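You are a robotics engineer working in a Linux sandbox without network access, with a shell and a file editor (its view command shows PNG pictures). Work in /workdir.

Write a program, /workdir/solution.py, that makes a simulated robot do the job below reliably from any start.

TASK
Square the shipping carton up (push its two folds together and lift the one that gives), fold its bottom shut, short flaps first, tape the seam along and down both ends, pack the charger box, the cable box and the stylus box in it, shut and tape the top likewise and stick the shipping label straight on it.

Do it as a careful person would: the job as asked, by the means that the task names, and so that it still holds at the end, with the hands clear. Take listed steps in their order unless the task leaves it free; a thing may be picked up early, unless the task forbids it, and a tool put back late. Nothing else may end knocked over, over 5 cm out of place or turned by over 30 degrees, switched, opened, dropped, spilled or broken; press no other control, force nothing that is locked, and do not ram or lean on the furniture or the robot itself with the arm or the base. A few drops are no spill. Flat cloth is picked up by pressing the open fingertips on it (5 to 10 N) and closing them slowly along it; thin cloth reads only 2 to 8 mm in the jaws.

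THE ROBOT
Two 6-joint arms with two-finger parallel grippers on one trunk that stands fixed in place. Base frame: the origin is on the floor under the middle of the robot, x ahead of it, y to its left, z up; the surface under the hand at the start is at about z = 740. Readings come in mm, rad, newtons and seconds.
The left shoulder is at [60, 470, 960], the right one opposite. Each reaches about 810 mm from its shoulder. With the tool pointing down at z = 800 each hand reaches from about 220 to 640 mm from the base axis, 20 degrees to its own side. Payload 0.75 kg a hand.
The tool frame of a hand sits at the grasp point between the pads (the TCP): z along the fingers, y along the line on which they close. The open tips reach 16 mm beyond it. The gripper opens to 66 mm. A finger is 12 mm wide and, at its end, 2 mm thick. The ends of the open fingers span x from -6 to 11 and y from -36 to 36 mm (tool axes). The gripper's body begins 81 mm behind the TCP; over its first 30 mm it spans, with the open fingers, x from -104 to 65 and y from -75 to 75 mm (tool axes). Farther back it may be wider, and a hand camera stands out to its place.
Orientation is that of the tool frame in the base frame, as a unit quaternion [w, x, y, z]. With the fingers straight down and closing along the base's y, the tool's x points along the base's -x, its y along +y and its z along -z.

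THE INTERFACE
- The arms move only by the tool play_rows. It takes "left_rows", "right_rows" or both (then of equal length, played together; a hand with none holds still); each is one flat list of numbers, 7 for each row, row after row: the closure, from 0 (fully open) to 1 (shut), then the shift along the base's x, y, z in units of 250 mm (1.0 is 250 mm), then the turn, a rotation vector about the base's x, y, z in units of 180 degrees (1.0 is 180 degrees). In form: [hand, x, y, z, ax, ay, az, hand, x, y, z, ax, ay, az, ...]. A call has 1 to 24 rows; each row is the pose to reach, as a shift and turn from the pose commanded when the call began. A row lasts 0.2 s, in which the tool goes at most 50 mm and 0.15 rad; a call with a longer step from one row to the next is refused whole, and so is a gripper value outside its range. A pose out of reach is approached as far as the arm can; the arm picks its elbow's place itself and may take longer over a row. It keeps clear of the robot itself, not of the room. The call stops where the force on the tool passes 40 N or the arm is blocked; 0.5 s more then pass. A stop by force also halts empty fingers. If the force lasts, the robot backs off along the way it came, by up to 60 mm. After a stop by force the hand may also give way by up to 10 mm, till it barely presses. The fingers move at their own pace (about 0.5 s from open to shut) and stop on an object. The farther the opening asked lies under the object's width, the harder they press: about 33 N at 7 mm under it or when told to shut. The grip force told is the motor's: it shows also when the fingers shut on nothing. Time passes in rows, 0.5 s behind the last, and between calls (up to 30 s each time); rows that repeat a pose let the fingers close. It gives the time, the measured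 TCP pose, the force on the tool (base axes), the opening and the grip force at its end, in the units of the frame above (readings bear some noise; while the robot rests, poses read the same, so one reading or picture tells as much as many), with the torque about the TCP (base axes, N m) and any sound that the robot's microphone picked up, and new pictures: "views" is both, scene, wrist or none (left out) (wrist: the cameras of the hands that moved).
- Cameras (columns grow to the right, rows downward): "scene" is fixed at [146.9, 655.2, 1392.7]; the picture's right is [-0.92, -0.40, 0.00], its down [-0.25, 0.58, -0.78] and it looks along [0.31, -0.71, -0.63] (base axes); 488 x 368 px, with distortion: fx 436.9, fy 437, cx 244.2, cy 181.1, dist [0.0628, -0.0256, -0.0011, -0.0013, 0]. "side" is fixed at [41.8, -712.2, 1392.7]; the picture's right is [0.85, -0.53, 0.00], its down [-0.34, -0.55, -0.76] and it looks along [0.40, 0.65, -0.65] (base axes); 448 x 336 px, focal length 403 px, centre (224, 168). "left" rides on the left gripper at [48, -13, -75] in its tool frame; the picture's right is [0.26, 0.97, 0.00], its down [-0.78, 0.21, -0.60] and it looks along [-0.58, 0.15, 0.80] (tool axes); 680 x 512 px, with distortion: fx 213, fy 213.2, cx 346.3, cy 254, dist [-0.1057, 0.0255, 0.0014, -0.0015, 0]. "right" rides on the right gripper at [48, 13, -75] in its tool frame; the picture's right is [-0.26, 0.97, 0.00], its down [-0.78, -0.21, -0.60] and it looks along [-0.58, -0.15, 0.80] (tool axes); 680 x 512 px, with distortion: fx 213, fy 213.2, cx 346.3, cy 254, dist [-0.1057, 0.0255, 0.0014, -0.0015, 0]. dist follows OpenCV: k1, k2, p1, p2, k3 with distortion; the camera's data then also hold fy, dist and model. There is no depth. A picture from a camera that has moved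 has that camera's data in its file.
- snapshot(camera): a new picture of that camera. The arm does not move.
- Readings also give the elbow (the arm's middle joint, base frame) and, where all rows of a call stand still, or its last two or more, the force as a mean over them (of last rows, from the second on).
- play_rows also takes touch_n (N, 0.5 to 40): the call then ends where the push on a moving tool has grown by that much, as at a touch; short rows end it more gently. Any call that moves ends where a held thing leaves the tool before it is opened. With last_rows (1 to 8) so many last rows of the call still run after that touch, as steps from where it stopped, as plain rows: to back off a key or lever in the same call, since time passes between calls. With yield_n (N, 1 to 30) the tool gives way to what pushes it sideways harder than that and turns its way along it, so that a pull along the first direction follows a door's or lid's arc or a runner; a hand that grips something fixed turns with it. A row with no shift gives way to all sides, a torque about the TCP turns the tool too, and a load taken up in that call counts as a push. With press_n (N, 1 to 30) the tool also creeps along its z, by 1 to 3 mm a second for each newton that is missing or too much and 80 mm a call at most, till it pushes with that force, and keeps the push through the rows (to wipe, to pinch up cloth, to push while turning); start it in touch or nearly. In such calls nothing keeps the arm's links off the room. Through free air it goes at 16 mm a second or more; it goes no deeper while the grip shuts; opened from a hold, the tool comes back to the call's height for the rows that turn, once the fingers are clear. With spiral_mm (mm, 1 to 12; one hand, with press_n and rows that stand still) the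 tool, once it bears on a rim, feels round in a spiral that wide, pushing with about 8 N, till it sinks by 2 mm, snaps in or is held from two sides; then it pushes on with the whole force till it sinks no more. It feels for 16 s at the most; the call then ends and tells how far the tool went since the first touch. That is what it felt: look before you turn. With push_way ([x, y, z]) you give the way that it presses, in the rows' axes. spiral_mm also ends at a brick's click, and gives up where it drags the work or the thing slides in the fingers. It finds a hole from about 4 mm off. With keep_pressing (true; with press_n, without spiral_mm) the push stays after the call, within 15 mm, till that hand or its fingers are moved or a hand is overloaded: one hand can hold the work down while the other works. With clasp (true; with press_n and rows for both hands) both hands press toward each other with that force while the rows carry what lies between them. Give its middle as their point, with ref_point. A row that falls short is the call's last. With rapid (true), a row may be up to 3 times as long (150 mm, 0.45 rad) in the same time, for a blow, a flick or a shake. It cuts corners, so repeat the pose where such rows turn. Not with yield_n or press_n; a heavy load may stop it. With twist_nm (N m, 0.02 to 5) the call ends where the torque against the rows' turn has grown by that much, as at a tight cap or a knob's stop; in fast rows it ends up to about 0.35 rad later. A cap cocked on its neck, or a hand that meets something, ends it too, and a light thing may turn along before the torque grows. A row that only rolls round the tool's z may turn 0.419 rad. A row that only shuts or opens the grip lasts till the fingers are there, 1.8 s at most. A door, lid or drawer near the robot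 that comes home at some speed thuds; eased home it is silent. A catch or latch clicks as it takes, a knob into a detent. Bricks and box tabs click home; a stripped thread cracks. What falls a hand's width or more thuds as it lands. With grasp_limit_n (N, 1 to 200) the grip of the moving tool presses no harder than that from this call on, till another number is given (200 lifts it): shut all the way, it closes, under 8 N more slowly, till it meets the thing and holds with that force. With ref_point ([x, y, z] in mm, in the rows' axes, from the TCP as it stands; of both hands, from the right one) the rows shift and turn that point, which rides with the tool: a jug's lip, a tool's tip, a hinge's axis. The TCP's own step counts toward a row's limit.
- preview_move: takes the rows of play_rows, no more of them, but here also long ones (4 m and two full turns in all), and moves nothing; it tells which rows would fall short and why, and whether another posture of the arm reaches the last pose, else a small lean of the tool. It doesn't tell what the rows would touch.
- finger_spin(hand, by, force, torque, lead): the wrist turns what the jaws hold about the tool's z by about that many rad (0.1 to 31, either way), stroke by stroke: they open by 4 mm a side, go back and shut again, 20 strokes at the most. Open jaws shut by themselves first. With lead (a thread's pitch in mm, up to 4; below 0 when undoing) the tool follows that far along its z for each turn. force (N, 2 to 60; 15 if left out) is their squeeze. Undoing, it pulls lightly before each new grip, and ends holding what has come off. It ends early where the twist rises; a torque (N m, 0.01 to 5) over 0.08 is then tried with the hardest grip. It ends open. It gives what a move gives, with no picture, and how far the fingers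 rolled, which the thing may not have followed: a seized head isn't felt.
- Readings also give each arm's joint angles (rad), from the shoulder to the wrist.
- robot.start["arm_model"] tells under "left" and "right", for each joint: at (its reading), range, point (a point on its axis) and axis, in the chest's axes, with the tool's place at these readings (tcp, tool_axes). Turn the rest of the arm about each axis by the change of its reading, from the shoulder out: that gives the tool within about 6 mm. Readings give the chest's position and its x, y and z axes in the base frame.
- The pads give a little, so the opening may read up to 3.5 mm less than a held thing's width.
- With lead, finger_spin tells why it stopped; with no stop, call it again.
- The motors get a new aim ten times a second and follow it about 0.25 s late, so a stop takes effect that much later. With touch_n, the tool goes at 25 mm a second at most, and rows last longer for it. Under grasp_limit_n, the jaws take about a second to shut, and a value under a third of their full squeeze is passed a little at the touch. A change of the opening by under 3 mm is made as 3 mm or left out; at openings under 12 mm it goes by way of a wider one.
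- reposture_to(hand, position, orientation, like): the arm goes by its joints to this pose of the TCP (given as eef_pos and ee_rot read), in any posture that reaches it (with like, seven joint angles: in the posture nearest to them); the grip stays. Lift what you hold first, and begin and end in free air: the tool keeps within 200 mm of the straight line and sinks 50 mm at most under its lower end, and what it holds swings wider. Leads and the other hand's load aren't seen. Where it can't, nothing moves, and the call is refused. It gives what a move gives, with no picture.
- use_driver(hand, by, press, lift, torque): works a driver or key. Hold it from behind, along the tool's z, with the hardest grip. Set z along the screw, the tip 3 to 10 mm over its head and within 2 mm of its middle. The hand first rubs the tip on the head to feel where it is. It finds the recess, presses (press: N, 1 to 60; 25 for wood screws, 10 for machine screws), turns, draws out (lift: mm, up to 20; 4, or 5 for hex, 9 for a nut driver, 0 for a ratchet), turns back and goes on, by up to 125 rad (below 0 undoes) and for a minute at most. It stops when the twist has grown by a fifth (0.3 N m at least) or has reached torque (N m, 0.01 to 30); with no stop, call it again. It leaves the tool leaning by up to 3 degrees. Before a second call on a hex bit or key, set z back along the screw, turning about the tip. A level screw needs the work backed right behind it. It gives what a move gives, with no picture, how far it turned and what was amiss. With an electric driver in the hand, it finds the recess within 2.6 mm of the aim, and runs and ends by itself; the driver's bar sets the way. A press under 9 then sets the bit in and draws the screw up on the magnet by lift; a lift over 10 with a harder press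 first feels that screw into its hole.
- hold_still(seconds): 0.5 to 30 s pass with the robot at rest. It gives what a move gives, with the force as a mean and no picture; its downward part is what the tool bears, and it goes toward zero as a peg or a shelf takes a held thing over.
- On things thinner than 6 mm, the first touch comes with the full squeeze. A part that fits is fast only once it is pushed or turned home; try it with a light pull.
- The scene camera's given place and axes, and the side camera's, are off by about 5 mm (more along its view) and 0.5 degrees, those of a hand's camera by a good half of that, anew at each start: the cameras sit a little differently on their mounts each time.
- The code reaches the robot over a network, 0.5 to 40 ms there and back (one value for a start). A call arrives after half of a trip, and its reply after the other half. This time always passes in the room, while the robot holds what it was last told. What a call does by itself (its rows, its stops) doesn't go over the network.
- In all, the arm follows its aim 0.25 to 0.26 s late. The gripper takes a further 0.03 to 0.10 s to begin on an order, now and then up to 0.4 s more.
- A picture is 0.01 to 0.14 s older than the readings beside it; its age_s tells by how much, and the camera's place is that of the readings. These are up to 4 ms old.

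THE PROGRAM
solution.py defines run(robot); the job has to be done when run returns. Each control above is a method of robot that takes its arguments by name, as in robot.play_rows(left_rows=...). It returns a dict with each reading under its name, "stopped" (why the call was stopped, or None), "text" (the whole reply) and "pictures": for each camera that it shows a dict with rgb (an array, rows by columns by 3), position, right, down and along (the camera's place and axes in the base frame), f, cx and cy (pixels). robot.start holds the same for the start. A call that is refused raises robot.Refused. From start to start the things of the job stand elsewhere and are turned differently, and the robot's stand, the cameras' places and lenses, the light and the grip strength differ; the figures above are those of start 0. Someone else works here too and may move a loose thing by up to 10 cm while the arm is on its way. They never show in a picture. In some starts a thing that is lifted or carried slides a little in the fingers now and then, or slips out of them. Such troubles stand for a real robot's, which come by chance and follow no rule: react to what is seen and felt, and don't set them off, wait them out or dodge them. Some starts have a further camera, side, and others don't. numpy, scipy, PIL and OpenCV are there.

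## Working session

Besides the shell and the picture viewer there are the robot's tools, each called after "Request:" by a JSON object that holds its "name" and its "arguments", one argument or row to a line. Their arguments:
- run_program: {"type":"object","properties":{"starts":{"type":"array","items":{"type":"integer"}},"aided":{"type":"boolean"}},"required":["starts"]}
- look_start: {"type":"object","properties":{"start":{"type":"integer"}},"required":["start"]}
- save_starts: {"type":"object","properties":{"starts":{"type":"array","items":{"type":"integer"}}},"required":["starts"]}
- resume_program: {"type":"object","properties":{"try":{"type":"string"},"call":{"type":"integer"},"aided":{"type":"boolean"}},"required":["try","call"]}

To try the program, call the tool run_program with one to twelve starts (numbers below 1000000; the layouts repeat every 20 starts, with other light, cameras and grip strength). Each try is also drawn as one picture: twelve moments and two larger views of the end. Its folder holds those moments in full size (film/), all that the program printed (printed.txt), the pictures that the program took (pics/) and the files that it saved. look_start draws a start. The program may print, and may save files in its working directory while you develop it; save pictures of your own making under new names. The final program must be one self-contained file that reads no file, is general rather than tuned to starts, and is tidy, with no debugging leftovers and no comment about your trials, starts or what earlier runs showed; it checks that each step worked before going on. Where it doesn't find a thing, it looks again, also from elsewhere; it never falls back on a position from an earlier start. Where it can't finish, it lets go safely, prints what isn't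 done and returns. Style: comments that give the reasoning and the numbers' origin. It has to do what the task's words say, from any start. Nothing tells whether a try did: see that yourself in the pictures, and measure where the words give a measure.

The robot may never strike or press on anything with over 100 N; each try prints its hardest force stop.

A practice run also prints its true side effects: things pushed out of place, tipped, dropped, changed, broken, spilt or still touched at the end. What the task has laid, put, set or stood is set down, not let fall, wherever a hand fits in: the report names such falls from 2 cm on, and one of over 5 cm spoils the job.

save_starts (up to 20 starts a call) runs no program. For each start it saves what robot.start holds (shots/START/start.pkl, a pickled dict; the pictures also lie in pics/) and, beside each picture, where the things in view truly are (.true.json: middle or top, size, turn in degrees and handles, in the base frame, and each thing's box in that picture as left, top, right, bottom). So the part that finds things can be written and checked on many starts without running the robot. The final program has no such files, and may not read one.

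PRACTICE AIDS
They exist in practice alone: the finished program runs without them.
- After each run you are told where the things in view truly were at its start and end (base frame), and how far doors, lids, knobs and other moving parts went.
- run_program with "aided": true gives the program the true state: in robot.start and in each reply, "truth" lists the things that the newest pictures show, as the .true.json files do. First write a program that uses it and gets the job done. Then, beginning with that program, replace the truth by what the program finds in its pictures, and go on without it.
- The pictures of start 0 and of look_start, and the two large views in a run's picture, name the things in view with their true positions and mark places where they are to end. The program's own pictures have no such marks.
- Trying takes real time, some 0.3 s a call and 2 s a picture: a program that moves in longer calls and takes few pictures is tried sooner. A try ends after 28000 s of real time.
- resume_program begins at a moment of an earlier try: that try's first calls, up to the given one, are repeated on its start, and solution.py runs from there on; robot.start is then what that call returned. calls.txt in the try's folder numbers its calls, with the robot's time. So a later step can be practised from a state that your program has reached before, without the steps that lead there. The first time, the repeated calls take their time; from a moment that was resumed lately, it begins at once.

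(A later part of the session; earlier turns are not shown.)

Request:
{"name": "run_program", "arguments": {
  "starts": [500,519],
  "aided": true
}}

```text
start 500: the program ran to its end; ended at 167 s after 73 calls; force stops 0; side effects: none; picture: runs/124_start500/film.png
truly, at the start (base frame, mm): shipping carton middle [375.0, -110.0, 742.0], turned -92.0 degrees; charger box middle [419.0, 226.0, 758.0], turned 76.0 degrees; shipping carton inside top [331.0, -108.0, 818.0], turned -92.0 degrees; cable box middle [403.0, 78.0, 752.0], turned -49.0 degrees; stylus box middle [281.0, 178.0, 751.0], turned -80.0 degrees; shipping label middle [585.0, 111.0, 815.0], turned -67.0 degrees; shipping carton left bottom flap middle [292.0, -72.0, 748.0], turned to 0.0 degrees (shut 90.0, open 0.0); shipping carton front bottom flap middle [287.0, -107.0, 742.0], turned to 0.0 degrees (shut 90.0, open 0.0); shipping carton left wall middle [377.0, -75.0, 748.0], turned to 2.0 degrees (shut 90.0, open 0.0); label feeder middle [609.0, 121.0, 777.0], turned -67.0 degrees; shipping carton back bottom flap middle [281.0, -257.0, 751.0], turned to 0.0 degrees (shut 90.0, open 0.0); shipping carton back wall middle [369.0, -260.0, 751.0], turned to 178.0 degrees (shut 90.0, open 0.0); shipping carton left top flap middle [461.0, -78.0, 748.0], turned to 0.0 degrees (shut 90.0, open 0.0); shipping carton front top flap middle [464.0, -114.0, 742.0], turned to 0.0 degrees (shut 90.0, open 0.0); shipping carton back top flap middle [458.0, -263.0, 751.0], turned to 0.0 degrees (shut 90.0, open 0.0)
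truly, at the end (base frame, mm): shipping carton middle [375.0, -110.0, 742.0], turned -92.0 degrees; charger box middle [419.0, 226.0, 758.0], turned 76.0 degrees; shipping carton inside top [331.0, -108.0, 818.0], turned -92.0 degrees; cable box middle [403.0, 78.0, 752.0], turned -49.0 degrees; stylus box middle [281.0, 178.0, 751.0], turned -80.0 degrees; shipping label middle [585.0, 111.0, 815.0], turned -67.0 degrees; shipping carton back bottom flap middle [281.0, -257.0, 751.0], turned to 0.0 degrees (shut 90.0, open 0.0); shipping carton back wall middle [369.0, -260.0, 751.0], turned to 178.0 degrees (shut 90.0, open 0.0); shipping carton back top flap middle [458.0, -263.0, 751.0], turned to 0.0 degrees (shut 90.0, open 0.0)
truly, parts that move: shipping carton left bottom flap turns from 90 (shut) to 0 (open) degrees: 0 at the start, 0 to 0 on the way, 0 at the end; shipping carton front bottom flap turns from 90 (shut) to 0 (open) degrees: 0 at the start, 0 to 0 on the way, 0 at the end; shipping carton left wall turns from 90 (shut) to 0 (open) degrees: 2 at the start, 2 to 2 on the way, 2 at the end; shipping carton back bottom flap turns from 90 (shut) to 0 (open) degrees: 0 at the start, 0 to 0 on the way, 0 at the end; shipping carton back wall turns from 90 (shut) to 0 (open) degrees: 178 at the start, 178 to 178 on the way, 178 at the end; shipping carton left top flap turns from 90 (shut) to 0 (open) degrees: 0 at the start, 0 to 0 on the way, 0 at the end; shipping carton front top flap turns from 90 (shut) to 0 (open) degrees: 0 at the start, 0 to 0 on the way, 0 at the end; shipping carton back top flap turns from 90 (shut) to 0 (open) degrees: 0 at the start, 0 to 0 on the way, 0 at the end

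start 519: the program ran to its end; ended at 181 s after 75 calls; force stops 0; side effects: none; picture: runs/124_start519/film.png
truly, at the start (base frame, mm): shipping carton middle [401.0, -132.0, 742.0], turned -90.0 degrees; charger box middle [370.0, 62.0, 758.0], turned -165.0 degrees; shipping carton inside top [357.0, -132.0, 818.0], turned -90.0 degrees; cable box middle [375.0, 262.0, 752.0], turned -33.0 degrees; stylus box middle [257.0, 96.0, 751.0], turned -95.0 degrees; shipping label middle [523.0, 117.0, 815.0], turned -60.0 degrees; shipping carton left wall middle [401.0, -97.0, 748.0], turned to 2.0 degrees (shut 90.0, open 0.0); shipping carton front bottom flap middle [312.0, -132.0, 742.0], turned to 0.0 degrees (shut 90.0, open 0.0); shipping carton left bottom flap middle [316.0, -97.0, 748.0], turned to 0.0 degrees (shut 90.0, open 0.0); shipping carton back wall middle [402.0, -282.0, 751.0], turned to 178.0 degrees (shut 90.0, open 0.0); shipping carton back bottom flap middle [313.0, -282.0, 751.0], turned to 0.0 degrees (shut 90.0, open 0.0); shipping carton front top flap middle [490.0, -132.0, 742.0], turned to 0.0 degrees (shut 90.0, open 0.0); shipping carton left top flap middle [486.0, -97.0, 748.0], turned to 0.0 degrees (shut 90.0, open 0.0); label feeder middle [545.0, 130.0, 777.0], turned -60.0 degrees; shipping carton back top flap middle [490.0, -282.0, 751.0], turned to 0.0 degrees (shut 90.0, open 0.0); leaflet middle [636.0, -259.0, 873.0], turned -92.0 degrees
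truly, at the end (base frame, mm): shipping carton middle [401.0, -132.0, 742.0], turned -90.0 degrees; charger box middle [370.0, 62.0, 758.0], turned -165.0 degrees; shipping carton inside top [357.0, -132.0, 818.0], turned -90.0 degrees; cable box middle [375.0, 262.0, 752.0], turned -33.0 degrees; stylus box middle [257.0, 96.0, 751.0], turned -95.0 degrees; shipping label middle [523.0, 117.0, 815.0], turned -60.0 degrees; shipping carton back bottom flap middle [313.0, -282.0, 751.0], turned to 0.0 degrees (shut 90.0, open 0.0); shipping carton back wall middle [402.0, -282.0, 751.0], turned to 178.0 degrees (shut 90.0, open 0.0); shipping carton back top flap middle [490.0, -282.0, 751.0], turned to 0.0 degrees (shut 90.0, open 0.0); shipping carton front bottom flap middle [312.0, -132.0, 742.0], turned to 0.0 degrees (shut 90.0, open 0.0); leaflet middle [636.0, -259.0, 873.0], turned -92.0 degrees
truly, parts that move: shipping carton left wall turns from 90 (shut) to 0 (open) degrees: 2 at the start, 2 to 2 on the way, 2 at the end; shipping carton front bottom flap turns from 90 (shut) to 0 (open) degrees: 0 at the start, 0 to 0 on the way, 0 at the end; shipping carton left bottom flap turns from 90 (shut) to 0 (open) degrees: 0 at the start, 0 to 0 on the way, 0 at the end; shipping carton back wall turns from 90 (shut) to 0 (open) degrees: 178 at the start, 178 to 178 on the way, 178 at the end; shipping carton back bottom flap turns from 90 (shut) to 0 (open) degrees: 0 at the start, 0 to 0 on the way, 0 at the end; shipping carton front top flap turns from 90 (shut) to 0 (open) degrees: 0 at the start, 0 to 0 on the way, 0 at the end; shipping carton left top flap turns from 90 (shut) to 0 (open) degrees: 0 at the start, 0 to 0 on the way, 0 at the end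; shipping carton back top flap turns from 90 (shut) to 0 (open) degrees: 0 at the start, 0 to 0 on the way, 0 at the end
```

```bash
cd /workdir; ls; wc -l src/*; cat go; diff -rq src /tmp/src_121
```

```text
cal1.py
cal2.py
clean.py
dev.py
ed.py
exp
go
gt.py
hist.py
lay.py
layouts.pkl
ld.py
lint.py
mk.sh
mk20
mkstate.py
mock.py
mont.py
o
oo
ot
pics
pv
runs
sheet.py
shots
solution.py
src
st14.pkl
start0
strip.py
sv.py
tr.py
v
   171 src/10_geom.py
   350 src/20_motion.py
   215 src/30_view.py
   139 src/40_calibrate.py
    79 src/45_carton.py
   229 src/50_see.py
    76 src/55_see_carton.py
    46 src/56_see_held.py
   180 src/58_sight.py
   220 src/60_boxes.py
   459 src/70_form.py
   284 src/80_tape.py
   112 src/85_label.py
   200 src/90_run.py
  2760 total
#!/bin/bash
# go LAST [state.pkl] : build the pipeline (steps < LAST) with the logging harness (real perception)
cd /workdir
{ cat src/*.py exp/h.py exp/go.py exp/chk.py $MORE; echo "LAST=$1"; python3 -c "
import sys
print('STATE=',repr(open(sys.argv[1],'rb').read()) if len(sys.argv)>1 else None)" $2; } > solution.py
python3 -m py_compile solution.py && rm -rf __pycache__
```

```bash
cd /workdir; cat src/60_boxes.py
```

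```text
# ------------------------------------------------------------------ the boxes

CONTACT = (2, 0, 12)        # the fingers toe in, so they hold at this point of the tool frame
GENTLE, FIRM = 12, 200      # grip limits in N: for the light boxes, and none


def grasp_on(box, tilt, side):
    """The tool in the box's frame: from above across its width, the tips 13 mm down its sides."""
    return shift(0, 0, box.size[2] / 2 - 9) @ turn(EY, tilt) @ aim((0, 0, 0), -EZ, side * EY) @ pose(-vec(*CONTACT))


def holds_at(job, hand, box, frames, height=70, askew=(0,)):
    """For each grasp how well the hand can take the box, or leave it, at one of these frames: {(tilt, side):
    (merit, joint angles above it, the frame, the opening)}. Jaws that close askew turn the box their way."""
    rig, found = job.rig, {}
    for tilt, side, frame, yaw in itertools.product((0, 10, -10, 20, -20, 30, -30, 45, -45), (1, -1), frames, askew):
        frame, opening = frame @ turn(EZ, yaw), min(box.size[1] + 16 + abs(yaw), 66)
        tool = frame @ grasp_on(box, tilt, side)
        run = [moved(tool, height * EZ), tool]
        merit, q, room = rig.rate(hand, run, (box.name, "arm"), opening - 9 * (height > 70), 9)
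        merit -= 0.05 * abs(tilt)
        if room > -3 and merit > found.get((tilt, side), (-np.inf,))[0]:
            # Card gives way to a finger that grazes it, but the feeder does not.
            if room > 6 or rig.rate(hand, run, rig.things.keys() - {"feeder"} | {"arm"}, opening)[2] > 6:
                found[tilt, side] = merit, q, frame, opening
    return found


def pickups(job, hand, box):
    return holds_at(job, hand, box, [box.frame]) or holds_at(job, hand, box, [box.frame], askew=(25, -25))


def poke(job, name, points, headings):
    """Lead a shut fingertip through these points. Gives the hand that did, or None if neither gets at them."""
    rig = job.rig
    runs = [[tipped(p, heading, dip, roll) for p in [points[0] + 55 * EZ, *points, points[-1] + 55 * EZ]]
            for heading in headings for dip in (55, 75) for roll in (0, 90, 180, -90)]
    gap_, hand = max((rig.best(hand, runs, (name, "table", "arm"), 0)[2], hand) for hand in HANDS)
    if gap_ < 0:
        return None
    park(rig, HANDS[hand == "left"])
    rig.grip({hand: 0}, grasp_limit_n=FIRM)
    rig.move({hand: runs[rig.approach(hand, runs, (name, "table"))][1:]}, 50)
    rig.grip({hand: 66})
    return hand


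def topple(job, name, top, way):
    """Push over a thing that has come to stand on its edge: this way, or the other if it has more room to fall."""
    def crowding(way):
        ball = np.r_[(top + 75 * way)[:2], TABLE + 30, 55]
        return -min(clearance(ball[None], job.rig.blocks((name, "table"))), ball[0] - job.front - 20, 0)

    if not any(poke(job, name, [top - 45 * w, top + 30 * w], np.degrees(np.arctan2(w[1], w[0])) + np.arange(-90, 91, 45))
               for w in sorted((way, -way), key=crowding)):
        raise Failed("no hand gets at the %s" % name)


def nudge(job, box):
    """Slide a box that no hand can carry 40 mm toward the open middle of the table, with a fingertip pressed on
    its top. False if it lies there already, or no hand gets at it."""
    to_middle = vec(job.front + 110, 30, box.frame[2, 3]) - box.frame[:3, 3]

    def merit(way):
        balls = np.vstack([box.balls(moved(box.frame, s * way + z * EZ)) for s in (0.5, 1) for z in (0, 60)])
        return min(clearance(balls, job.rig.blocks((box.name, "table"))), 8) - 0.3 * np.linalg.norm(to_middle - way)

    way = max((at(turn(EZ, yaw), 40 * EX) for yaw in range(0, 360, 30)), key=merit)
    # Behind the middle the tip does not roll the box over; 7 mm of overlap make about 5 N.
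    tip = at(box.frame, (0, 0, box.size[2] / 2 - 7)) - way / 6
    if np.linalg.norm(to_middle) < 25 or not (hand := poke(job, box.name, [tip, tip + way], range(0, 360, 45))):
        return False
    job.put(box, moved(box.frame, way))
    if not sight_box(job, hand, box):
        find_box(job, box)
    return True


def free_spots(job, box, keep_out, near):
    """Places on the table for the box, those nearest to a point first. The fingers need 18 mm beside it,
    and 32 mm to be sure of missing a higher neighbour."""
    things, rated = job.rig.blocks((box.name, "table")), []
    for x, y, yaw in itertools.product(range(220, 600, 20), range(-160, 440, 20), (0, 45, 90, 135)):
        spot = flat_pose(x, y, yaw, TABLE + box.size[2] / 2)
        balls = box.balls(spot)
        to_edge = min(balls[:, 0].min() - job.front, job.left_edge - balls[:, 1].max()) - box.size[1] / 2
        if to_edge > 10 and clearance(balls, things + keep_out) > 18:
            rated.append((np.linalg.norm(near - (x, y)) + 6 * max(32 - clearance(balls, things), 0), spot))
    return [spot for _, spot in sorted(rated, key=lambda r: r[0])]


def carry(job, hand, box, starts, ends):
    """Take the box and set it down, by the best grasp that both ends allow; False if there is none.
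    If the box has moved or gets lost, it is looked for anew."""
    rig, arm = job.rig, job.rig.arms[hand]
    if not starts.keys() & ends.keys():
        return False
    way = max(starts.keys() & ends.keys(), key=lambda k: starts[k][0] + ends[k][0] - 2 * np.abs(starts[k][1] - ends[k][1]).sum())
    (_, above, seen, opening), (_, over, end, _), grasp, planned = starts[way], ends[way], grasp_on(box, *way), box.frame
    print('   carry',hand,box.name,way,round(yaw_of(inv(planned)@seen)),'merits %.0f %.0f'%(starts[way][0],ends[way][0]),end[:2,3].round())
    park(rig, HANDS[hand == "left"])
    rig.grip({hand: 66}, grasp_limit_n=FIRM)
    rig.travel(hand, above)
    # The second look comes at the last moment, with the fingertips just over the box.
    for height in (27, 0):
        seen_again = sight_box(job, hand, box)
        # A camera that sees only one end of the box may misplace it by 20 mm along its length.
        off = inv(planned) @ box.frame
        if not seen_again or np.any(np.abs([*off[:2, 3], yaw_of(off)]) > (25, 15, 12)):
            return lost(job, hand, box)
        arm.opening = opening
        rig.move({hand: moved(box.frame @ inv(planned) @ seen @ grasp, height * EZ)}, 60, rest=3)
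        if height:
            rig.settle(hand)
    rig.grip({hand: 0}, grasp_limit_n=GENTLE)
    del rig.things[box.name]
    arm.load = box.balls(inv(grasp))
    taken = arm.goal
    try:
        rig.move({hand: moved(taken, 70 * EZ)})
        rig.travel(hand, over)
        rig.move({hand: moved(end @ grasp, 25 * EZ)})
        rig.settle(hand)
    except Failed:
        # Empty fingers take a second to shut.
        rig.grip({hand: 0}, rest=6)
        if arm.width > 12:
            rig.travel(hand, above)
            end, over = taken @ inv(grasp), above
    if arm.width < 12:
        job.put(box, box.frame)
        return lost(job, hand, box)
    rig.line({hand: end @ grasp}, 50)
    rig.grip({hand: min(arm.width + 8, 66)}, grasp_limit_n=FIRM)
    arm.load = NO_LOAD
    job.put(box, flat_pose(*end[:2, 3], yaw_of(end), end[2, 3]))
    rig.move({hand: arm.true(over)})
    if job.carton and np.all(np.abs(at(inv(job.carton.frame), end[:3, 3])) < (WIDE / 2, LONG / 2, TOP)):
        find_box(job, box)
    return True


def lost(job, hand, box):
    arm = job.rig.arms[hand]
    arm.load = NO_LOAD
    job.rig.grip({hand: 66}, grasp_limit_n=FIRM)
    job.rig.move({hand: moved(arm.goal, max(TABLE + 85 - arm.goal[2, 3], 0) * EZ)})
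    find_box(job, box)
    return True


def put_aside(job, hand, box, keep_out, near, suits):
    """Carry the box to a free spot near a point that suits what comes next; False if that cannot be done."""
    starts = pickups(job, hand, box)
    spots = free_spots(job, box, keep_out, near)[:250] if starts else []
    return any(carry(job, hand, box, starts, holds_at(job, hand, box, [spot, spot @ turn(EZ, 180)]))
               for spot in spots if suits(spot))


def clear_away(job, keep_out):
    """Move the boxes that lie in the zones of the work to the left part of the table; the right hand brings to the
    middle those that the left one does not reach. Later the carton would bar the way to them."""
    for _ in range(12):
        in_way = [box for box in job.boxes.values()
                  if clearance(box.balls(box.frame), keep_out) < 0 or not pickups(job, "left", box)]
        in_way.sort(key=lambda box: -box.frame[1, 3])
        if not (any(put_aside(job, "left", box, keep_out, vec(job.front + 120, 260), lambda spot: True) for box in in_way)
                or any(put_aside(job, "right", box, [], vec(job.front + 80, 0), lambda spot: holds_at(job, "left", box, [spot]))
                       for box in in_way if not pickups(job, "left", box))
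                or any(nudge(job, box) for box in in_way)):
            return


def packed_frames(job, box):
    """Where a box is let go. The stylus and cable boxes lie side by side and the charger box across both, which
    leaves the short flaps room to swing. Off the middle the hand leans, to keep its body between the flaps."""
    floor = job.carton.frame @ shift(0, 0, -RIM[LEFT] + 4 + box.size[2] / 2)
    # From 15 degrees on a short flap gets in the way; each further one moves the opening's middle by 0.6 mm.
    # The hand's body is 100 mm up, so as many degrees of lean take it a little farther than that.
    left, right = np.clip(job.carton.flaps[UPPER_FLAPS, [LEFT, RIGHT]], 15, 40)
    away = 0.6 * (right - left)
    if box.name == "charger box":
        place, leans = shift(0, 0, job.boxes["cable box"].size[2]) @ turn(EZ, 90), [away]
    else:
        side = -1 if box.name == "stylus box" else 1
        place, leans = shift(26 * side, away, 0), [-8 * side, -13 * side]
    return [floor @ place @ shift(0, 0, box.size[1] / 2 * np.sin(np.radians(abs(lean)))) @ turn(EY, lean) @ turn(EZ, yaw)
            for lean in leans for yaw in (90, -90)]


def pack(job):
    """Only the right hand reaches into the carton; the left one brings it the boxes that lie too far."""
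    for box in job.boxes.values():
        for _ in range(8):
            if box.packed:
                break
            # On its end it would be too tall for the flaps.
            if box.size[2] > 60:
                topple(job, box.name, at(box.frame, (0, 0, box.size[2] / 2 - 12)), box.frame[:3, 1])
                find_box(job, box)
                continue
            park(job.rig, "left")
            sight_carton(job, ["right"])
            if astray(job):
                true_up(job)
                continue
            inside = holds_at(job, "right", box, packed_frames(job, box), 200)
            if not inside:
                sight_carton(job)
                open_long_flaps(job, -62)
            elif not (carry(job, "right", box, pickups(job, "right", box), inside) or any(
                    put_aside(job, hand, box, [], vec(job.front + 80, 0),
                              lambda spot: holds_at(job, "right", box, [spot]).keys() & inside.keys()) for hand in HANDS)
                    or nudge(job, box)):
                raise Failed("no hand can bring the %s" % box.name)
        else:
            raise Failed("the %s is not packed" % box.name)
    sight_carton(job)
```

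```bash
cd /workdir; cat src/80_tape.py
```

```text
# ----------------------------------------------------------------- the taping
# The gun's frame, as it lies: origin in the middle of its outline, x toward the roller, z up.

ROLLER, HANDLE = vec(142, -50, 0), vec(-73, -17.5, 0)
GUN_BALLS = np.array([(38, 10, 0, 60), (143, -47, -12, 14), (143, -47, 12, 14), (100, -20, 0, 30),
                      (-140, -17, 0, 20), (-110, -17, 0, 20), (-80, -17, 0, 20)], float)
TOP, END = RIM[FAR] + BOARD / 2, LONG / 2 + BOARD
# The gun can turn about the line between the fingertips. The arm reaches the whole track with the gun
# upright and the fingers leaning 40 to 60 degrees from it.
LEAN = 50
OVERLAP = 20        # mm beyond the seam's middle at which a strip begins


def raised(gun, elevation, lean, roll=0, grip=HANDLE):
    """The tool at the handle of a gun that is raised about its roller's end."""
    return gun @ tipped(at(turn(EY, elevation, (150, 0, -29)), grip), 0, 90 - lean, roll, CONTACT)


def lean_of(hold):
    return np.degrees(np.arctan2(hold[0, 0], hold[2, 0]))


def leaning(lean):
    """The gun in the tool's frame."""
    return inv(raised(np.eye(4), 90, lean)) @ turn(EY, 90, (150, 0, -29))


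def set_hold(job, hold):
    job.hold = hold
    job.rig.arms["right"].load = np.c_[at(hold, GUN_BALLS[:, :3]), GUN_BALLS[:, 3]]


def hanging_place(job):
    return vec(job.site[0, 3] - 10, -520, TABLE + 310)


def lifting_runs(job):
    """Down to the handle and up about the roller's end, so that a gun that slips falls back to its place.
    One that lies on its back is taken with the hand turned round, which comes to the same hold once it hangs."""
    roll = 180 * (job.gun[2, 2] < 0)
    gun = job.gun @ turn(EX, roll, HANDLE)
    runs = [[moved(raised(gun, elevation, lean * elevation, roll), z * EZ)
             for elevation, z in ((0, 90), (0, 28), (0, 0), (20, 0), (40, 0), (60, 0), (60, 100))] for lean in (0.4, 0.1)]
    # Where a fall has left it pointing out of reach, the handle is drawn up toward the shoulder and the roller trails.
    hold = runs[0][2]
    return runs + [runs[0][:3] + [moved(hold, 80 * EZ), pose(hanging_place(job), hold[:3, :3])]]


def gun_astray(job):
    return "gun" not in job.rig.things or np.any(np.array(gap(job.gun, job.gun_place)) > (25, 0.25))


def take_gun(job):
    """Grip the handle from above and lift it; the gun turns in the fingers till it hangs."""
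    rig, skip, fallen = job.rig, ("gun", "table"), gun_astray(job)
    if fallen:
        seek_gun(job)
    for _ in range(5):
        if abs(job.gun[2, 2]) < 0.5:
            topple(job, "gun", at(job.gun, (38, 10, 0)) + 35 * EZ, -job.gun[:3, 2])
            seek_gun(job)
            continue
        rig.grip({"right": 66 if fallen else 50}, grasp_limit_n=FIRM)
        runs = lifting_runs(job)
        k = rig.approach("right", runs[:2] if rig.best("right", runs[:2], skip)[2] > -5 else runs, skip, -5)
        if sight_gun(job):
            # The second look comes at the last moment, with the fingertips just over the handle.
            rig.move({"right": lifting_runs(job)[k][1]})
            rig.settle("right")
            if sight_gun(job):
                break
        if not fallen:
            # Someone else has moved it, so that is its place now.
            job.gun_place = job.gun
    else:
        raise Failed("the tape gun does not lie still")
    run = lifting_runs(job)[k]
    rig.move({"right": run[2]}, 60)
    rig.settle("right")
    rig.grip({"right": 0})
    del rig.things["gun"]
    set_hold(job, leaning(0))
    rig.move({"right": run[3:]})
    hang(job)


def hang(job):
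    """Tilt the hand and ease the grip by stages, so that the gun sinks toward plumb without swinging through.
    At 10 N it stops some 10 degrees short; at 7 N it would slide."""
    rig, wanted = job.rig, LEAN - 8 * job.carton.turned
    tilt = wanted + 7
    for _ in range(6):
        tool = tipped(hanging_place(job), 0, 90 - tilt, 0, CONTACT)
        rig.travel("right", rig.arms["right"].solve(tool, False))
        for limit in (22, 15, 10.5, FIRM):
            rig.grip({"right": 0}, rest=2, grasp_limit_n=limit)
        set_hold(job, leaning(tilt - 10))
        sight_hold(job)
        lack = wanted - lean_of(job.hold)
        if abs(lack) < 10:
            return
        tilt = np.clip(tilt + 0.7 * lack, 20, 80)
    raise Failed("the tape gun does not hang right")


def return_gun(job):
    """The roller's end touches down first, and the table turns the gun in the fingers. From 83 degrees on it would
    tip over backward, so it comes down at 66, and the hand keeps its lean till the touch is sure."""
    rig, lean = job.rig, min(lean_of(job.hold) + 24, 78)
    grip = HANDLE + EX * (at(inv(job.hold), CONTACT) - HANDLE)
    run = [raised(job.gun_place, *step, 0, grip)
           for step in ((66, lean), (54, lean), (42, 48), (28, 28), (15, 12), (5, 3), (0, 0))]
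    run.insert(0, moved(run[0], 50 * EZ))
    rig.move({"right": [tipped((job.site[0, 3] + 10, -500, TABLE + 330), 0, 90 - LEAN, 0, CONTACT), run[0]]})
    rig.settle("right")
    rig.move({"right": run[1:]}, 70)
    rig.grip({"right": 50})
    rig.arms["right"].load = NO_LOAD
    job.put_gun(job.gun_place)
    rig.move({"right": moved(run[-1], 90 * EZ)})
    sight_gun(job)


def tidy_gun(job):
    if gun_astray(job):
        take_gun(job)
        return_gun(job)
    if gun_astray(job):
        raise Failed("the tape gun is not at its place")


def track(job, y, z, tilt):
    """The tool pose that has the roller's axle over the seam at y, z above the top; the tape trails to the left.
    At tilt 0 the gun is upright; more leans its handle to the right."""
    return (job.carton.frame @ shift(0, y, TOP + z) @ turn(EX, tilt) @ pose(rot=np.column_stack([-EZ, EY, EX]))
            @ pose(-ROLLER) @ inv(job.hold))


def roller_at(job):
    return at(inv(job.carton.frame) @ job.rig.arms["right"].tool @ job.hold, ROLLER) - TOP * EZ


def heard(job, sound):
    return sound in (job.rig.reply.get("heard") or "")


def roll(job, steps, speed=45):
    """Go through (y, z, tilt) steps; True if tape was heard coming off the roll."""
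    job.rig.move({"right": [track(job, *step) for step in steps]}, speed)
    watch_gun(job, steps[-1])
    return heard(job, "rip")


def steer(job, y, z, tilt):
    """Bring the roller, free of the carton, to a place: the gun has play in the fingers and the tape pulls.
    Gives what has to be added to the command."""
    extra = np.zeros(3)
    for _ in range(4):
        job.rig.move({"right": moved(track(job, y, z, tilt), job.carton.frame[:3, :3] @ extra)}, 80)
        sight_hold(job)
        watch_gun(job, ('steer', y, z, tilt))
        lack = vec(0, y, z) - roller_at(job)
        if np.abs(lack).max() < 4:
            break
        extra += job.carton.frame[:3, :3].T @ (job.rig.arms["right"].goal[:3, 3] - job.rig.arms["right"].tool[:3, 3]) - extra
    return extra


def hold_flaps(job):
    """The left hand's open fingertips press both long flaps shut, near the left end."""
    rig = job.rig
    runs = [[job.carton.frame @ tipped((0, 80, TOP + z), -90, dip, roll_) for z in (75, 0)]
            for dip in (40, 45) for roll_ in (0, 180)]
    rig.grip({"left": 66})
    shut = runs[rig.approach("left", runs, ("carton", "flaps"))][1]
    # The wrist is soft: 22 mm of overlap make about 10 N.
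    rig.move({"left": moved(shut, -22 * EZ)}, 60)
    job.carton.flaps[UPPER_FLAPS, [NEAR, FAR]] = 90
    job.set_carton(job.carton)


def along_top(job, start, tilt):
    """The tape's drag keeps the roller some 30 mm behind the hand, so the last stretch goes by sight."""
    roll(job, np.linspace((start, -4, tilt), (-END + 4, -4, 10), 4)[1:])
    sight_hold(job)
    roll(job, [(-END - 2, -4, 10)])


def down_right_end(job, z):
    """The roller meets the wall at z, just under the edge; level with the edge it would climb back on top."""
    right = job.rig.arms["right"]
    roll(job, [(-END - 10, 18, 15), *np.linspace((-END - 24, 14, 25), (-END - 26, 4, 78), 7)], 80)
    _, dy, dz = steer(job, -END - 21, z, 78)
    # The gun's play gives first. The tape takes hold once the wall keeps the hand itself back by some 5 mm.
    for depth in (2, 6, 10, 14):
        roll(job, [(-END + depth + dy, z + dz, 78)])
        if (right.goal - right.tool)[:3, 3] @ job.carton.frame[:3, 1] > 5:
            break
    roll(job, [(-END + depth + 2 + dy, -50 + dz, 78)])
    # The tape parts when the gun is tipped and drawn away.
    for away in (130, 170, 210):
        roll(job, [(-END - away, -45, 40)], 70)
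        if heard(job, "snap"):
            break
    roll(job, [(-END - 110, 60, 20)], 100)


def lay_strip(job, wall_missed):
    """One strip from beyond the middle to the right end and down it, while the left hand holds flaps and carton."""
    park(job.rig, "left")
    take_gun(job)
    # The gun hides much, so the earlier sighting may have to do.
    with contextlib.suppress(Failed):
        sight_carton(job, ["left"])
    hold_flaps(job)
    roll(job, [(-END - 60, 90, 25), (OVERLAP, 45, 36)], 120)
    steer(job, OVERLAP, 30, 36)
    roll(job, [(OVERLAP, -4, 36)])
    along_top(job, OVERLAP, 36)
    down_right_end(job, -13 if wall_missed else -7)
    job.carton.taped, job.carton.flaps[UPPER_FLAPS] = True, 90
    let_go(job)
    return_gun(job)


def spinning_runs(way, side, hand):
    """Runs in which a shut fingertip pushes a wall, off its middle, while the carton turns through these frames.
    The left hand can't follow its corner to the far side, so its tip slides to the wall's middle on the way."""
    lever, steps = np.sign(yaw_of(inv(way[0]) @ way[-1])) * (SPAN[side] / 2 - 16), []
    for frame, out, up in [(way[0], 14, 50), (way[0], 14, 0), *((f, 0, 0) for f in way), (way[-1], 14, 0), (way[-1], 14, 50)]:
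        wall = Carton(frame).wall(side)
        # Along the robot's x the hands stand steeper, to keep clear of its platform and of the leaflet.
        across = np.clip(wrap(yaw_of(wall) + 90 * SIDE[hand]) / 90, 0, 1)
        heading, dip = (-85 + 43 * across, 42 + 13 * across) if hand == "left" else (90 + 50 * across, 60 + 26 * across)
        y = 15 + (lever - 15) * across if hand == "left" and lever < 0 else lever
        steps.append((at(wall, (BOARD / 2 + 2 + out, y, RIM[side] - 14 + up)), heading, dip))
    return [[tipped(*step, roll_, (2, 0, 14)) for step in steps] for roll_ in (0, 90, -90, 180)]


def spin_by(job, angle):
    """Turn the shut carton with a fingertip of each hand, on opposite walls. The tips slide, so they can shift it only
    square to these walls; but that direction turns with it, and so its middle is steered back to the site as well."""
    rig, carton = job.rig, job.carton
    facing = [yaw_of(carton.wall(side)) % 360 for side in range(4)]
    side = np.argmin(np.abs(np.subtract(facing, 165 if angle < 0 else 100)))
    # The left hand's wall may come to face left, but not away from the robot.
    angle = max(angle, 95 - facing[side]) if angle < 0 else angle
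    yaws = np.linspace(0, angle, 10)
    normals = np.array([(carton.wall(side) @ turn(EZ, yaw))[:3, 0] for yaw in yaws]) * np.sqrt(abs(angle) / 90)
    gain = np.linalg.solve(normals.T @ normals + np.eye(3), (job.site - carton.frame)[:3, 3] * (1, 1, 0))
    shifts = np.cumsum(normals * (normals @ gain)[:, None], 0)
    way = [moved(carton.frame @ turn(EZ, yaw), d - shifts[0]) for yaw, d in zip(yaws, shifts)]
    rig.grip({"left": 0, "right": 0})
    runs = {hand: spinning_runs(way, (side + 2 * k) % 4, hand) for k, hand in enumerate(HANDS)}
    runs = {hand: options[rig.approach(hand, options, ("carton", "flaps", "arm"))] for hand, options in runs.items()}
    rig.move({hand: run[1] for hand, run in runs.items()})
    rig.settle(*HANDS)
    job.expect(carton.moved_to(way[-1]))
    rig.move({hand: run[2:-2] for hand, run in runs.items()}, 60); cs(job.carton,'spun',job.carton.turned)
    rig.move({hand: run[-2:] for hand, run in runs.items()})


def tape(job):
    """The arm can press the roller only on the right end wall. So two strips are laid, which overlap in the middle,
    and the carton is turned round between them. This goes on till the pictures show no gap."""
    for _ in range(12):
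        gaps = tape_gaps(job, sight_carton(job)); print('   gaps', gaps)
        carton = job.carton
        if len(gaps) and gaps.min() > 0 and abs(yaw_of(inv(job.site) @ carton.frame)) < 30:
            carton.frame, carton.flaps, gaps = carton.frame @ turn(EZ, 180), np.roll(carton.flaps, 2, 1), -gaps
        # The hands reach round it clockwise only, and a few degrees back.
        lack = wrap(yaw_of(inv(carton.frame) @ job.site) + 150) - 150
        if carton.taped and abs(lack) > 7:
            if "gun" in job.rig.things and clearance(np.c_[carton.frame[None, :3, 3], 145], job.rig.things["gun"]) < 0:
                tidy_gun(job)
            spin_by(job, lack)
        elif len(gaps):
            lay_strip(job, np.abs(gaps[gaps < 0]).min(initial=END) > END - 20)
        else:
            # The work can go on even if a gun that has fallen can't be put back.
            return work_at(job, "putting the tape gun back", tidy_gun, 3)
    raise Failed("the tape has gaps")
```

```bash
cd /workdir; cat src/58_sight.py src/85_label.py
```

```text
# ------------------------------------------------------------------- looking

def survey_views(rig, attempt=0):
    """Views of the whole table; each further attempt takes them from other places."""
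    views = []
    for hand, spots in (("right", ((330, -270, 80), (620, -250, 55), (420, -590, 80))),
                        ("left", ((300, 40, 88), (520, 40, 65), (380, 300, 85)))):
        park(rig, HANDS[hand == "left"])
        for x, y, dip in spots:
            target = vec(x + (0, 40, -40)[attempt], y + (0, 90, -90)[attempt], TABLE)
            gaze(rig, hand, target, (0, 20 * SIDE[hand]), (dip,), 340 if dip > 60 else 420, (0, 180))
            views.append(look(rig, hand))
    park(rig, "left")
    return views + [look(rig, name) for name in rig.fixed]


def seek(job, name, spot, views=None):
    """Look over the table, again and again, till spot finds its thing in the views."""
    if not (views and spot(views)) and not any(spot(survey_views(job.rig, attempt)) for attempt in range(3)):
        raise Failed("the %s is not found" % name)


def table_top(job):
    return job.front, job.front + 600, -900, job.left_edge - 15


def survey(job):
    rig = job.rig
    # Till the things are found, the arms keep above the low ones and away from the leaflet at the back.
    rig.things["unknown"] = [block(shift(400, 0, TABLE), (1000, 2000, 180)), block(shift(780, -200, TABLE), (500, 1200, 540))]
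    flat, views = calibrate(rig)
    job.lay_flat(flat)
    views += survey_views(rig)
    shade(job, views)
    find_table(job, views)
    seek(job, "leaflet", lambda v: spot_leaflet(job, v), views)
    seek(job, "label", lambda v: spot_label(job, v, table_top(job)), views)
    seek_gun(job, views)
    job.gun_place = job.gun
    for box in job.boxes.values():
        seek(job, box.name, lambda v: spot_box(job, v, table_top(job), box, [box.size]), views)
    del rig.things["unknown"]


def sight_box(job, hand, box):
    """Is the box still under this hand? If so, its place is known more exactly."""
    return spot_box(job, [look(job.rig, hand)], around(box.frame, 110), box, [box.size])


def find_box(job, box):
    """A box that has fallen may lie on any face, and also in the carton."""
    if job.carton and job.carton.turned and shows_inside(job, box):
        return job.put_inside(box)
    length, width, height = BOXES[box.name]
    sizes = [(length, width, height), (length, height, width)] + [(width, height, length)] * (length < 100)
    seek(job, box.name, lambda views: spot_box(job, views, table_top(job), box, sizes))


def sight_flat(job):
    rig = job.rig
    park(rig, "left")
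    for reach, dip in ((130, 80), (250, 70), (250, 88)):
        gaze(rig, "right", job.flat[:3, 3], (0, 20), (dip,), 330, (0, 180))
        views = look_round(rig)
        shade(job, views, "carton")
        region = around(job.flat, reach)
        flat = find_flat(views[1], region[:2], region[2:], yaw_of(job.flat) + vec(-45, 46))
        flat, share = fit_lying(views, CARD, flat, lambda eye: flat_outline()[:10], (10, 6, 3))
        print('   flat share %.2f' % share)
        if share > 0.5:
            return job.lay_flat(flat)
    raise Failed("the flat carton is not found")


def carton_views(job, hands, distance=350):
    """Views from all cameras; these hands first turn theirs to the carton."""
    middle = at(job.carton.frame, (0, 0, 25))
    for hand in hands:
        gaze(job.rig, hand, middle, np.array((65, 80)) * SIDE[hand], (45,), distance)
    views = look_round(job.rig)
    shade(job, views, "carton", "flaps", "worked flaps")
    return views


def sight_carton(job, hands=HANDS):
    """A true fit explains 60 to 85 % of the visible edges, one that is a centimetre off about half."""
    for distance, reach, least in ((350, 120, 0.58), (400, 270, 0.45)):
        views = carton_views(job, hands, distance)
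        carton, share = measure_carton(views, job.carton, 36)
        if share < 0.68:
            wider = [measure_carton(views, guess, reach) for guess in [job.carton] + job.doubts]
            carton, share = surest([(carton, share)] + wider)
        print('   carton share %.2f' % share)
        if share > least:
            job.doubts = []
            job.set_carton(carton)
            return views
    raise Failed("the carton is not found")


def follow_carton(job):
    """In case the carton has been moved since both hands saw it. One alone sees it only to 8 mm and 3 degrees."""
    before = job.carton
    with contextlib.suppress(Failed):
        sight_carton(job, ["right"])
    print('   follow', gap(before.frame, job.carton.frame))
    if np.all(np.less(gap(before.frame, job.carton.frame), (8, 0.05))):
        job.set_carton(before)


def shows_inside(job, box):
    """Does the box's colour show in the carton, on a third of its narrow side at least?"""
    gaze(job.rig, "right", job.carton.frame[:3, 3], (0, 30), (80, 88), 230, (0, 180, 90, -90))
    view = look(job.rig, "right")
    x, y = np.meshgrid(np.arange(-70, 71, CELL), np.arange(-105, 106, CELL))
    points = at(job.carton.frame, np.dstack([x, y, np.full(x.shape, 30 - RIM[LEFT])]))
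    pixels = view.project(points)
    area = CELL ** 2 * (view.sees(pixels) & (view.like(BOX_COLOURS[box.name], pixels) > 0.5)).sum()
    print('   inside', box.name, area)
    return area > BOXES[box.name][0] * BOXES[box.name][2] / 3


def seek_gun(job, views=None):
    seek(job, "tape gun", lambda v: spot_gun(job, v, table_top(job)), views)


def sight_gun(job):
    """Does the gun still lie where it was thought to? One on its back may not show from so near."""
    before = job.gun
    if spot_gun(job, [look(job.rig, "right")], around(job.gun, 200)) or before[2, 2] < 0:
        return gap(before, job.gun)[0] < 25
    seek_gun(job)
    return False


def sight_hold(job):
    view, tool = look(job.rig, "right"), job.rig.arms["right"].tool
    view.free[:] = 1
    gun, share = fit_hold(view, tool @ job.hold)
    print('   hold share %.2f' % share)
    if share < 0.4:
        raise Failed("the tape gun is not in the hand")
    set_hold(job, inv(tool) @ gun)


def sight_label(job):
    gaze(job.rig, "left", job.label[:3, 3], (-20, -50), (65,), 170, (0, 180, 90, -90))
    if not spot_label(job, [look(job.rig, "left")], around(job.label, 170)):
        seek(job, "label", lambda views: spot_label(job, views, table_top(job)))


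def sight_label_end(job, least):
    """Is the label still before the left hand? The arm's errors change with its posture, so the side and
    the height at which it shows from here are the ones that count; its distance is not seen as well."""
    view = look(job.rig, "left")
    shade(job, [view], "label", "feeder")
    (along, aside, _, rise), share = fit_label_end(view, job.label)
    print('   label end', along, aside, rise, 'share %.2f' % share)
    if still_there := share > least and abs(along) < 17:
        job.put_label(job.label @ shift(0, aside, rise))
    return still_there


def sight_held_label(job):
    """How the label sits in the left hand, which holds it over the carton."""
    pinch = over_carton(job, *LAYING[0][:2])
    gaze(job.rig, "right", at(pinch, (40, 0, -30)), (90,), (60, 70), 170, (0, 180))
    slide, share = fit_held_label(look(job.rig, "right"), pinch)
    if share < 0.4:
        raise Failed("the label is not in the hand")
    return slide


def sight_stuck_label(job):
    """The label in the carton's frame; None if it is not on the carton."""
    label, share = find_label(sight_carton(job), 2 * TOP, around(job.carton.frame, 150))
    print('   stuck label share %.2f' % share)
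    return inv(job.carton.frame) @ label if share > 0.4 else None


# ------------------------------------------------------------------ the label
# Its frame: origin in its middle, x along its length from the end that overhangs the feeder.

LABEL = (114.0, 76.0)
PINCH = 15 - LABEL[0] / 2
LABEL_PLACE = -34           # on the near flap, as the leaflet shows it, and 5 mm inside the carton's edge
# The pinch's way down: mm along the seam and over the top, and degrees steeper. Hanging, the label's far end
# is 75 mm ahead of the fingers and 60 mm below; lying, it is 99 mm ahead.
LAYING = ((20, 100, 0), (20, 75, 0), (22, 55, 0), (30, 40, 0), (38, 25, 2), (42, 14, 6))


def over_carton(job, y, z):
    return job.carton.frame @ shift(LABEL_PLACE, y, TOP + z) @ turn(EZ, -90)


def label_runs(job, heading, dip, roll_, slide=np.eye(4)):
    """The left hand's ways: in at the overhanging end and off the feeder; and down on the near flap and out."""
    hand = tipped((0, 0, 0), heading, dip, roll_, (2, 0, 14))
    back = unit(hand[:3, 2] * (1, 1, 0))
    taking = [job.label @ pose(p) @ hand for p in (PINCH * EX - 35 * back, PINCH * EX, (PINCH - 25, 0, 35), (PINCH - 25, 0, 130))]
    # Pads that come from aside twist the label, which would land on one corner and askew; so they are levelled across it.
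    pitched = turn(EY, 20 - dip) @ hand
    level = turn(EX, np.degrees(np.arctan(pitched[1, 1] / pitched[2, 1]))) @ pitched
    laying = [over_carton(job, y, z) @ inv(slide) @ turn(EY, steeper) @ level for y, z, steeper in LAYING]
    return taking, laying + [moved(laying[-1], job.carton.frame[:3, :3] @ d) for d in ((0, 58, 0), (0, 78, 56))]


def label_way(job):
    """The pinch (heading, dip, roll) that suits both ends, and the joint angles at which each of them begins.
    The flatter the fingers, the less they bend the label; near the robot's platform they have to be steep."""
    left, best = job.rig.arms["left"], (-np.inf, None)
    for way in itertools.product((0, -15, 15, -30), (20, 30, 42, 54), (90, -90)):
        runs = label_runs(job, *way)
        merits, (take, lay), rooms = zip(*(job.rig.rate("left", run, ("label", "carton", "flaps"), enough=6) for run in runs))
        if min(rooms) > -3:
            # At the feeder the hand's body is close to the carton; and the wrist had better not straighten on the way.
            to_carton = min(clearance(left.balls(q), job.carton.blocks()) for q in left.trace(runs[0], take))
            cost = 0.5 * (abs(way[0]) + way[1]) + np.abs(take - lay).sum() + 6 * (take[4] * lay[4] < 0)
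            best = max(best, (sum(merits) + 0.6 * min(to_carton, 25) - cost, (way, take, lay)), key=lambda b: b[0])
    if best[1] is None:
        raise Failed("the left hand does not get at the label")
    return best[1]


def fetch_label(job):
    """Pinch the overhanging end, draw the label off and bring it over the carton; gives the pinch."""
    rig, left = job.rig, job.rig.arms["left"]
    park(rig, "right")
    rig.grip({"left": 20}, grasp_limit_n=FIRM)
    for least in (0.7, 0.6, 0.45, 0.3):
        sight_label(job)
        way, take, lay = label_way(job); print('   label way', way)
        rig.travel("left", take)
        rig.settle("left")
        if sight_label_end(job, least):
            break
    else:
        raise Failed("the label does not lie still")
    taking, _ = label_runs(job, *way)
    for step in taking[:2]:
        rig.move({"left": step}, 40)
        rig.settle("left")
    rig.grip({"left": 0})
    rig.move({"left": taking[2:]}, 60)
    del rig.things["label"]
    left.load = np.c_[at(inv(taking[1]) @ job.label, [(PINCH + 45, 0, -30)]), 55]
    follow_carton(job)
    rig.travel("left", left.trace(label_runs(job, *way)[1][:1], lay)[0])
    rig.settle("left")
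    left.load = NO_LOAD
    return way


def press_on(job, points):
    """The right hand's open fingertips press on these points of the carton's top, and stay on the last one.
    An overlap of 5 mm makes about 15 N."""
    rig = job.rig
    runs = [[job.carton.frame @ tipped((x, y, TOP + z), 90, dip, roll_) for x, y in points for z in (30, -5, 30)][:-1]
            for dip in (60, 70) for roll_ in (0, 180)]
    rig.grip({"right": 44})
    rig.move({"right": runs[rig.approach("right", runs, ("carton", "flaps"))][1:]}, 60)


def lay_label(job):
    """Lay it along the near flap, the drooping end first. Its glue holds on to the lower finger,
    so the right hand pins it while that is drawn out."""
    rig, way = job.rig, fetch_label(job)
    _, laying = label_runs(job, *way, sight_held_label(job))
    watch_label(job, 'held')
    rig.move({"left": laying[1]}, 40); watch_label(job, 'low')
    rig.settle("left"); watch_label(job, 'settled')
    rig.move({"left": laying[2:6]}, 40); watch_label(job, 'laid')
    press_on(job, [(LABEL_PLACE, -35)]); watch_label(job, 'pinned')
    rig.grip({"left": 8})
    rig.move({"left": laying[6:]}, 30); watch_label(job, 'off')
    park(rig, "left")
    lift_off(job, "right")


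def stick_label(job):
    if (label := sight_stuck_label(job)) is None:
        lay_label(job)
        if (label := sight_stuck_label(job)) is None:
            raise Failed("the label is not on the carton")
    press_on(job, sorted(at(label, [(x, 0, 0) for x in (-45, -15, 15, 45)])[:, :2].tolist(), key=lambda p: p[1])); watch_label(job, 'pressed')
    lift_off(job, "right")
    label = sight_stuck_label(job)
    print('   label', None if label is None else (label[:2, 3], wrap(yaw_of(label), 90)))
    if label is None or abs(wrap(yaw_of(label), 90)) > 6:
        raise Failed("the label is not straight")
```

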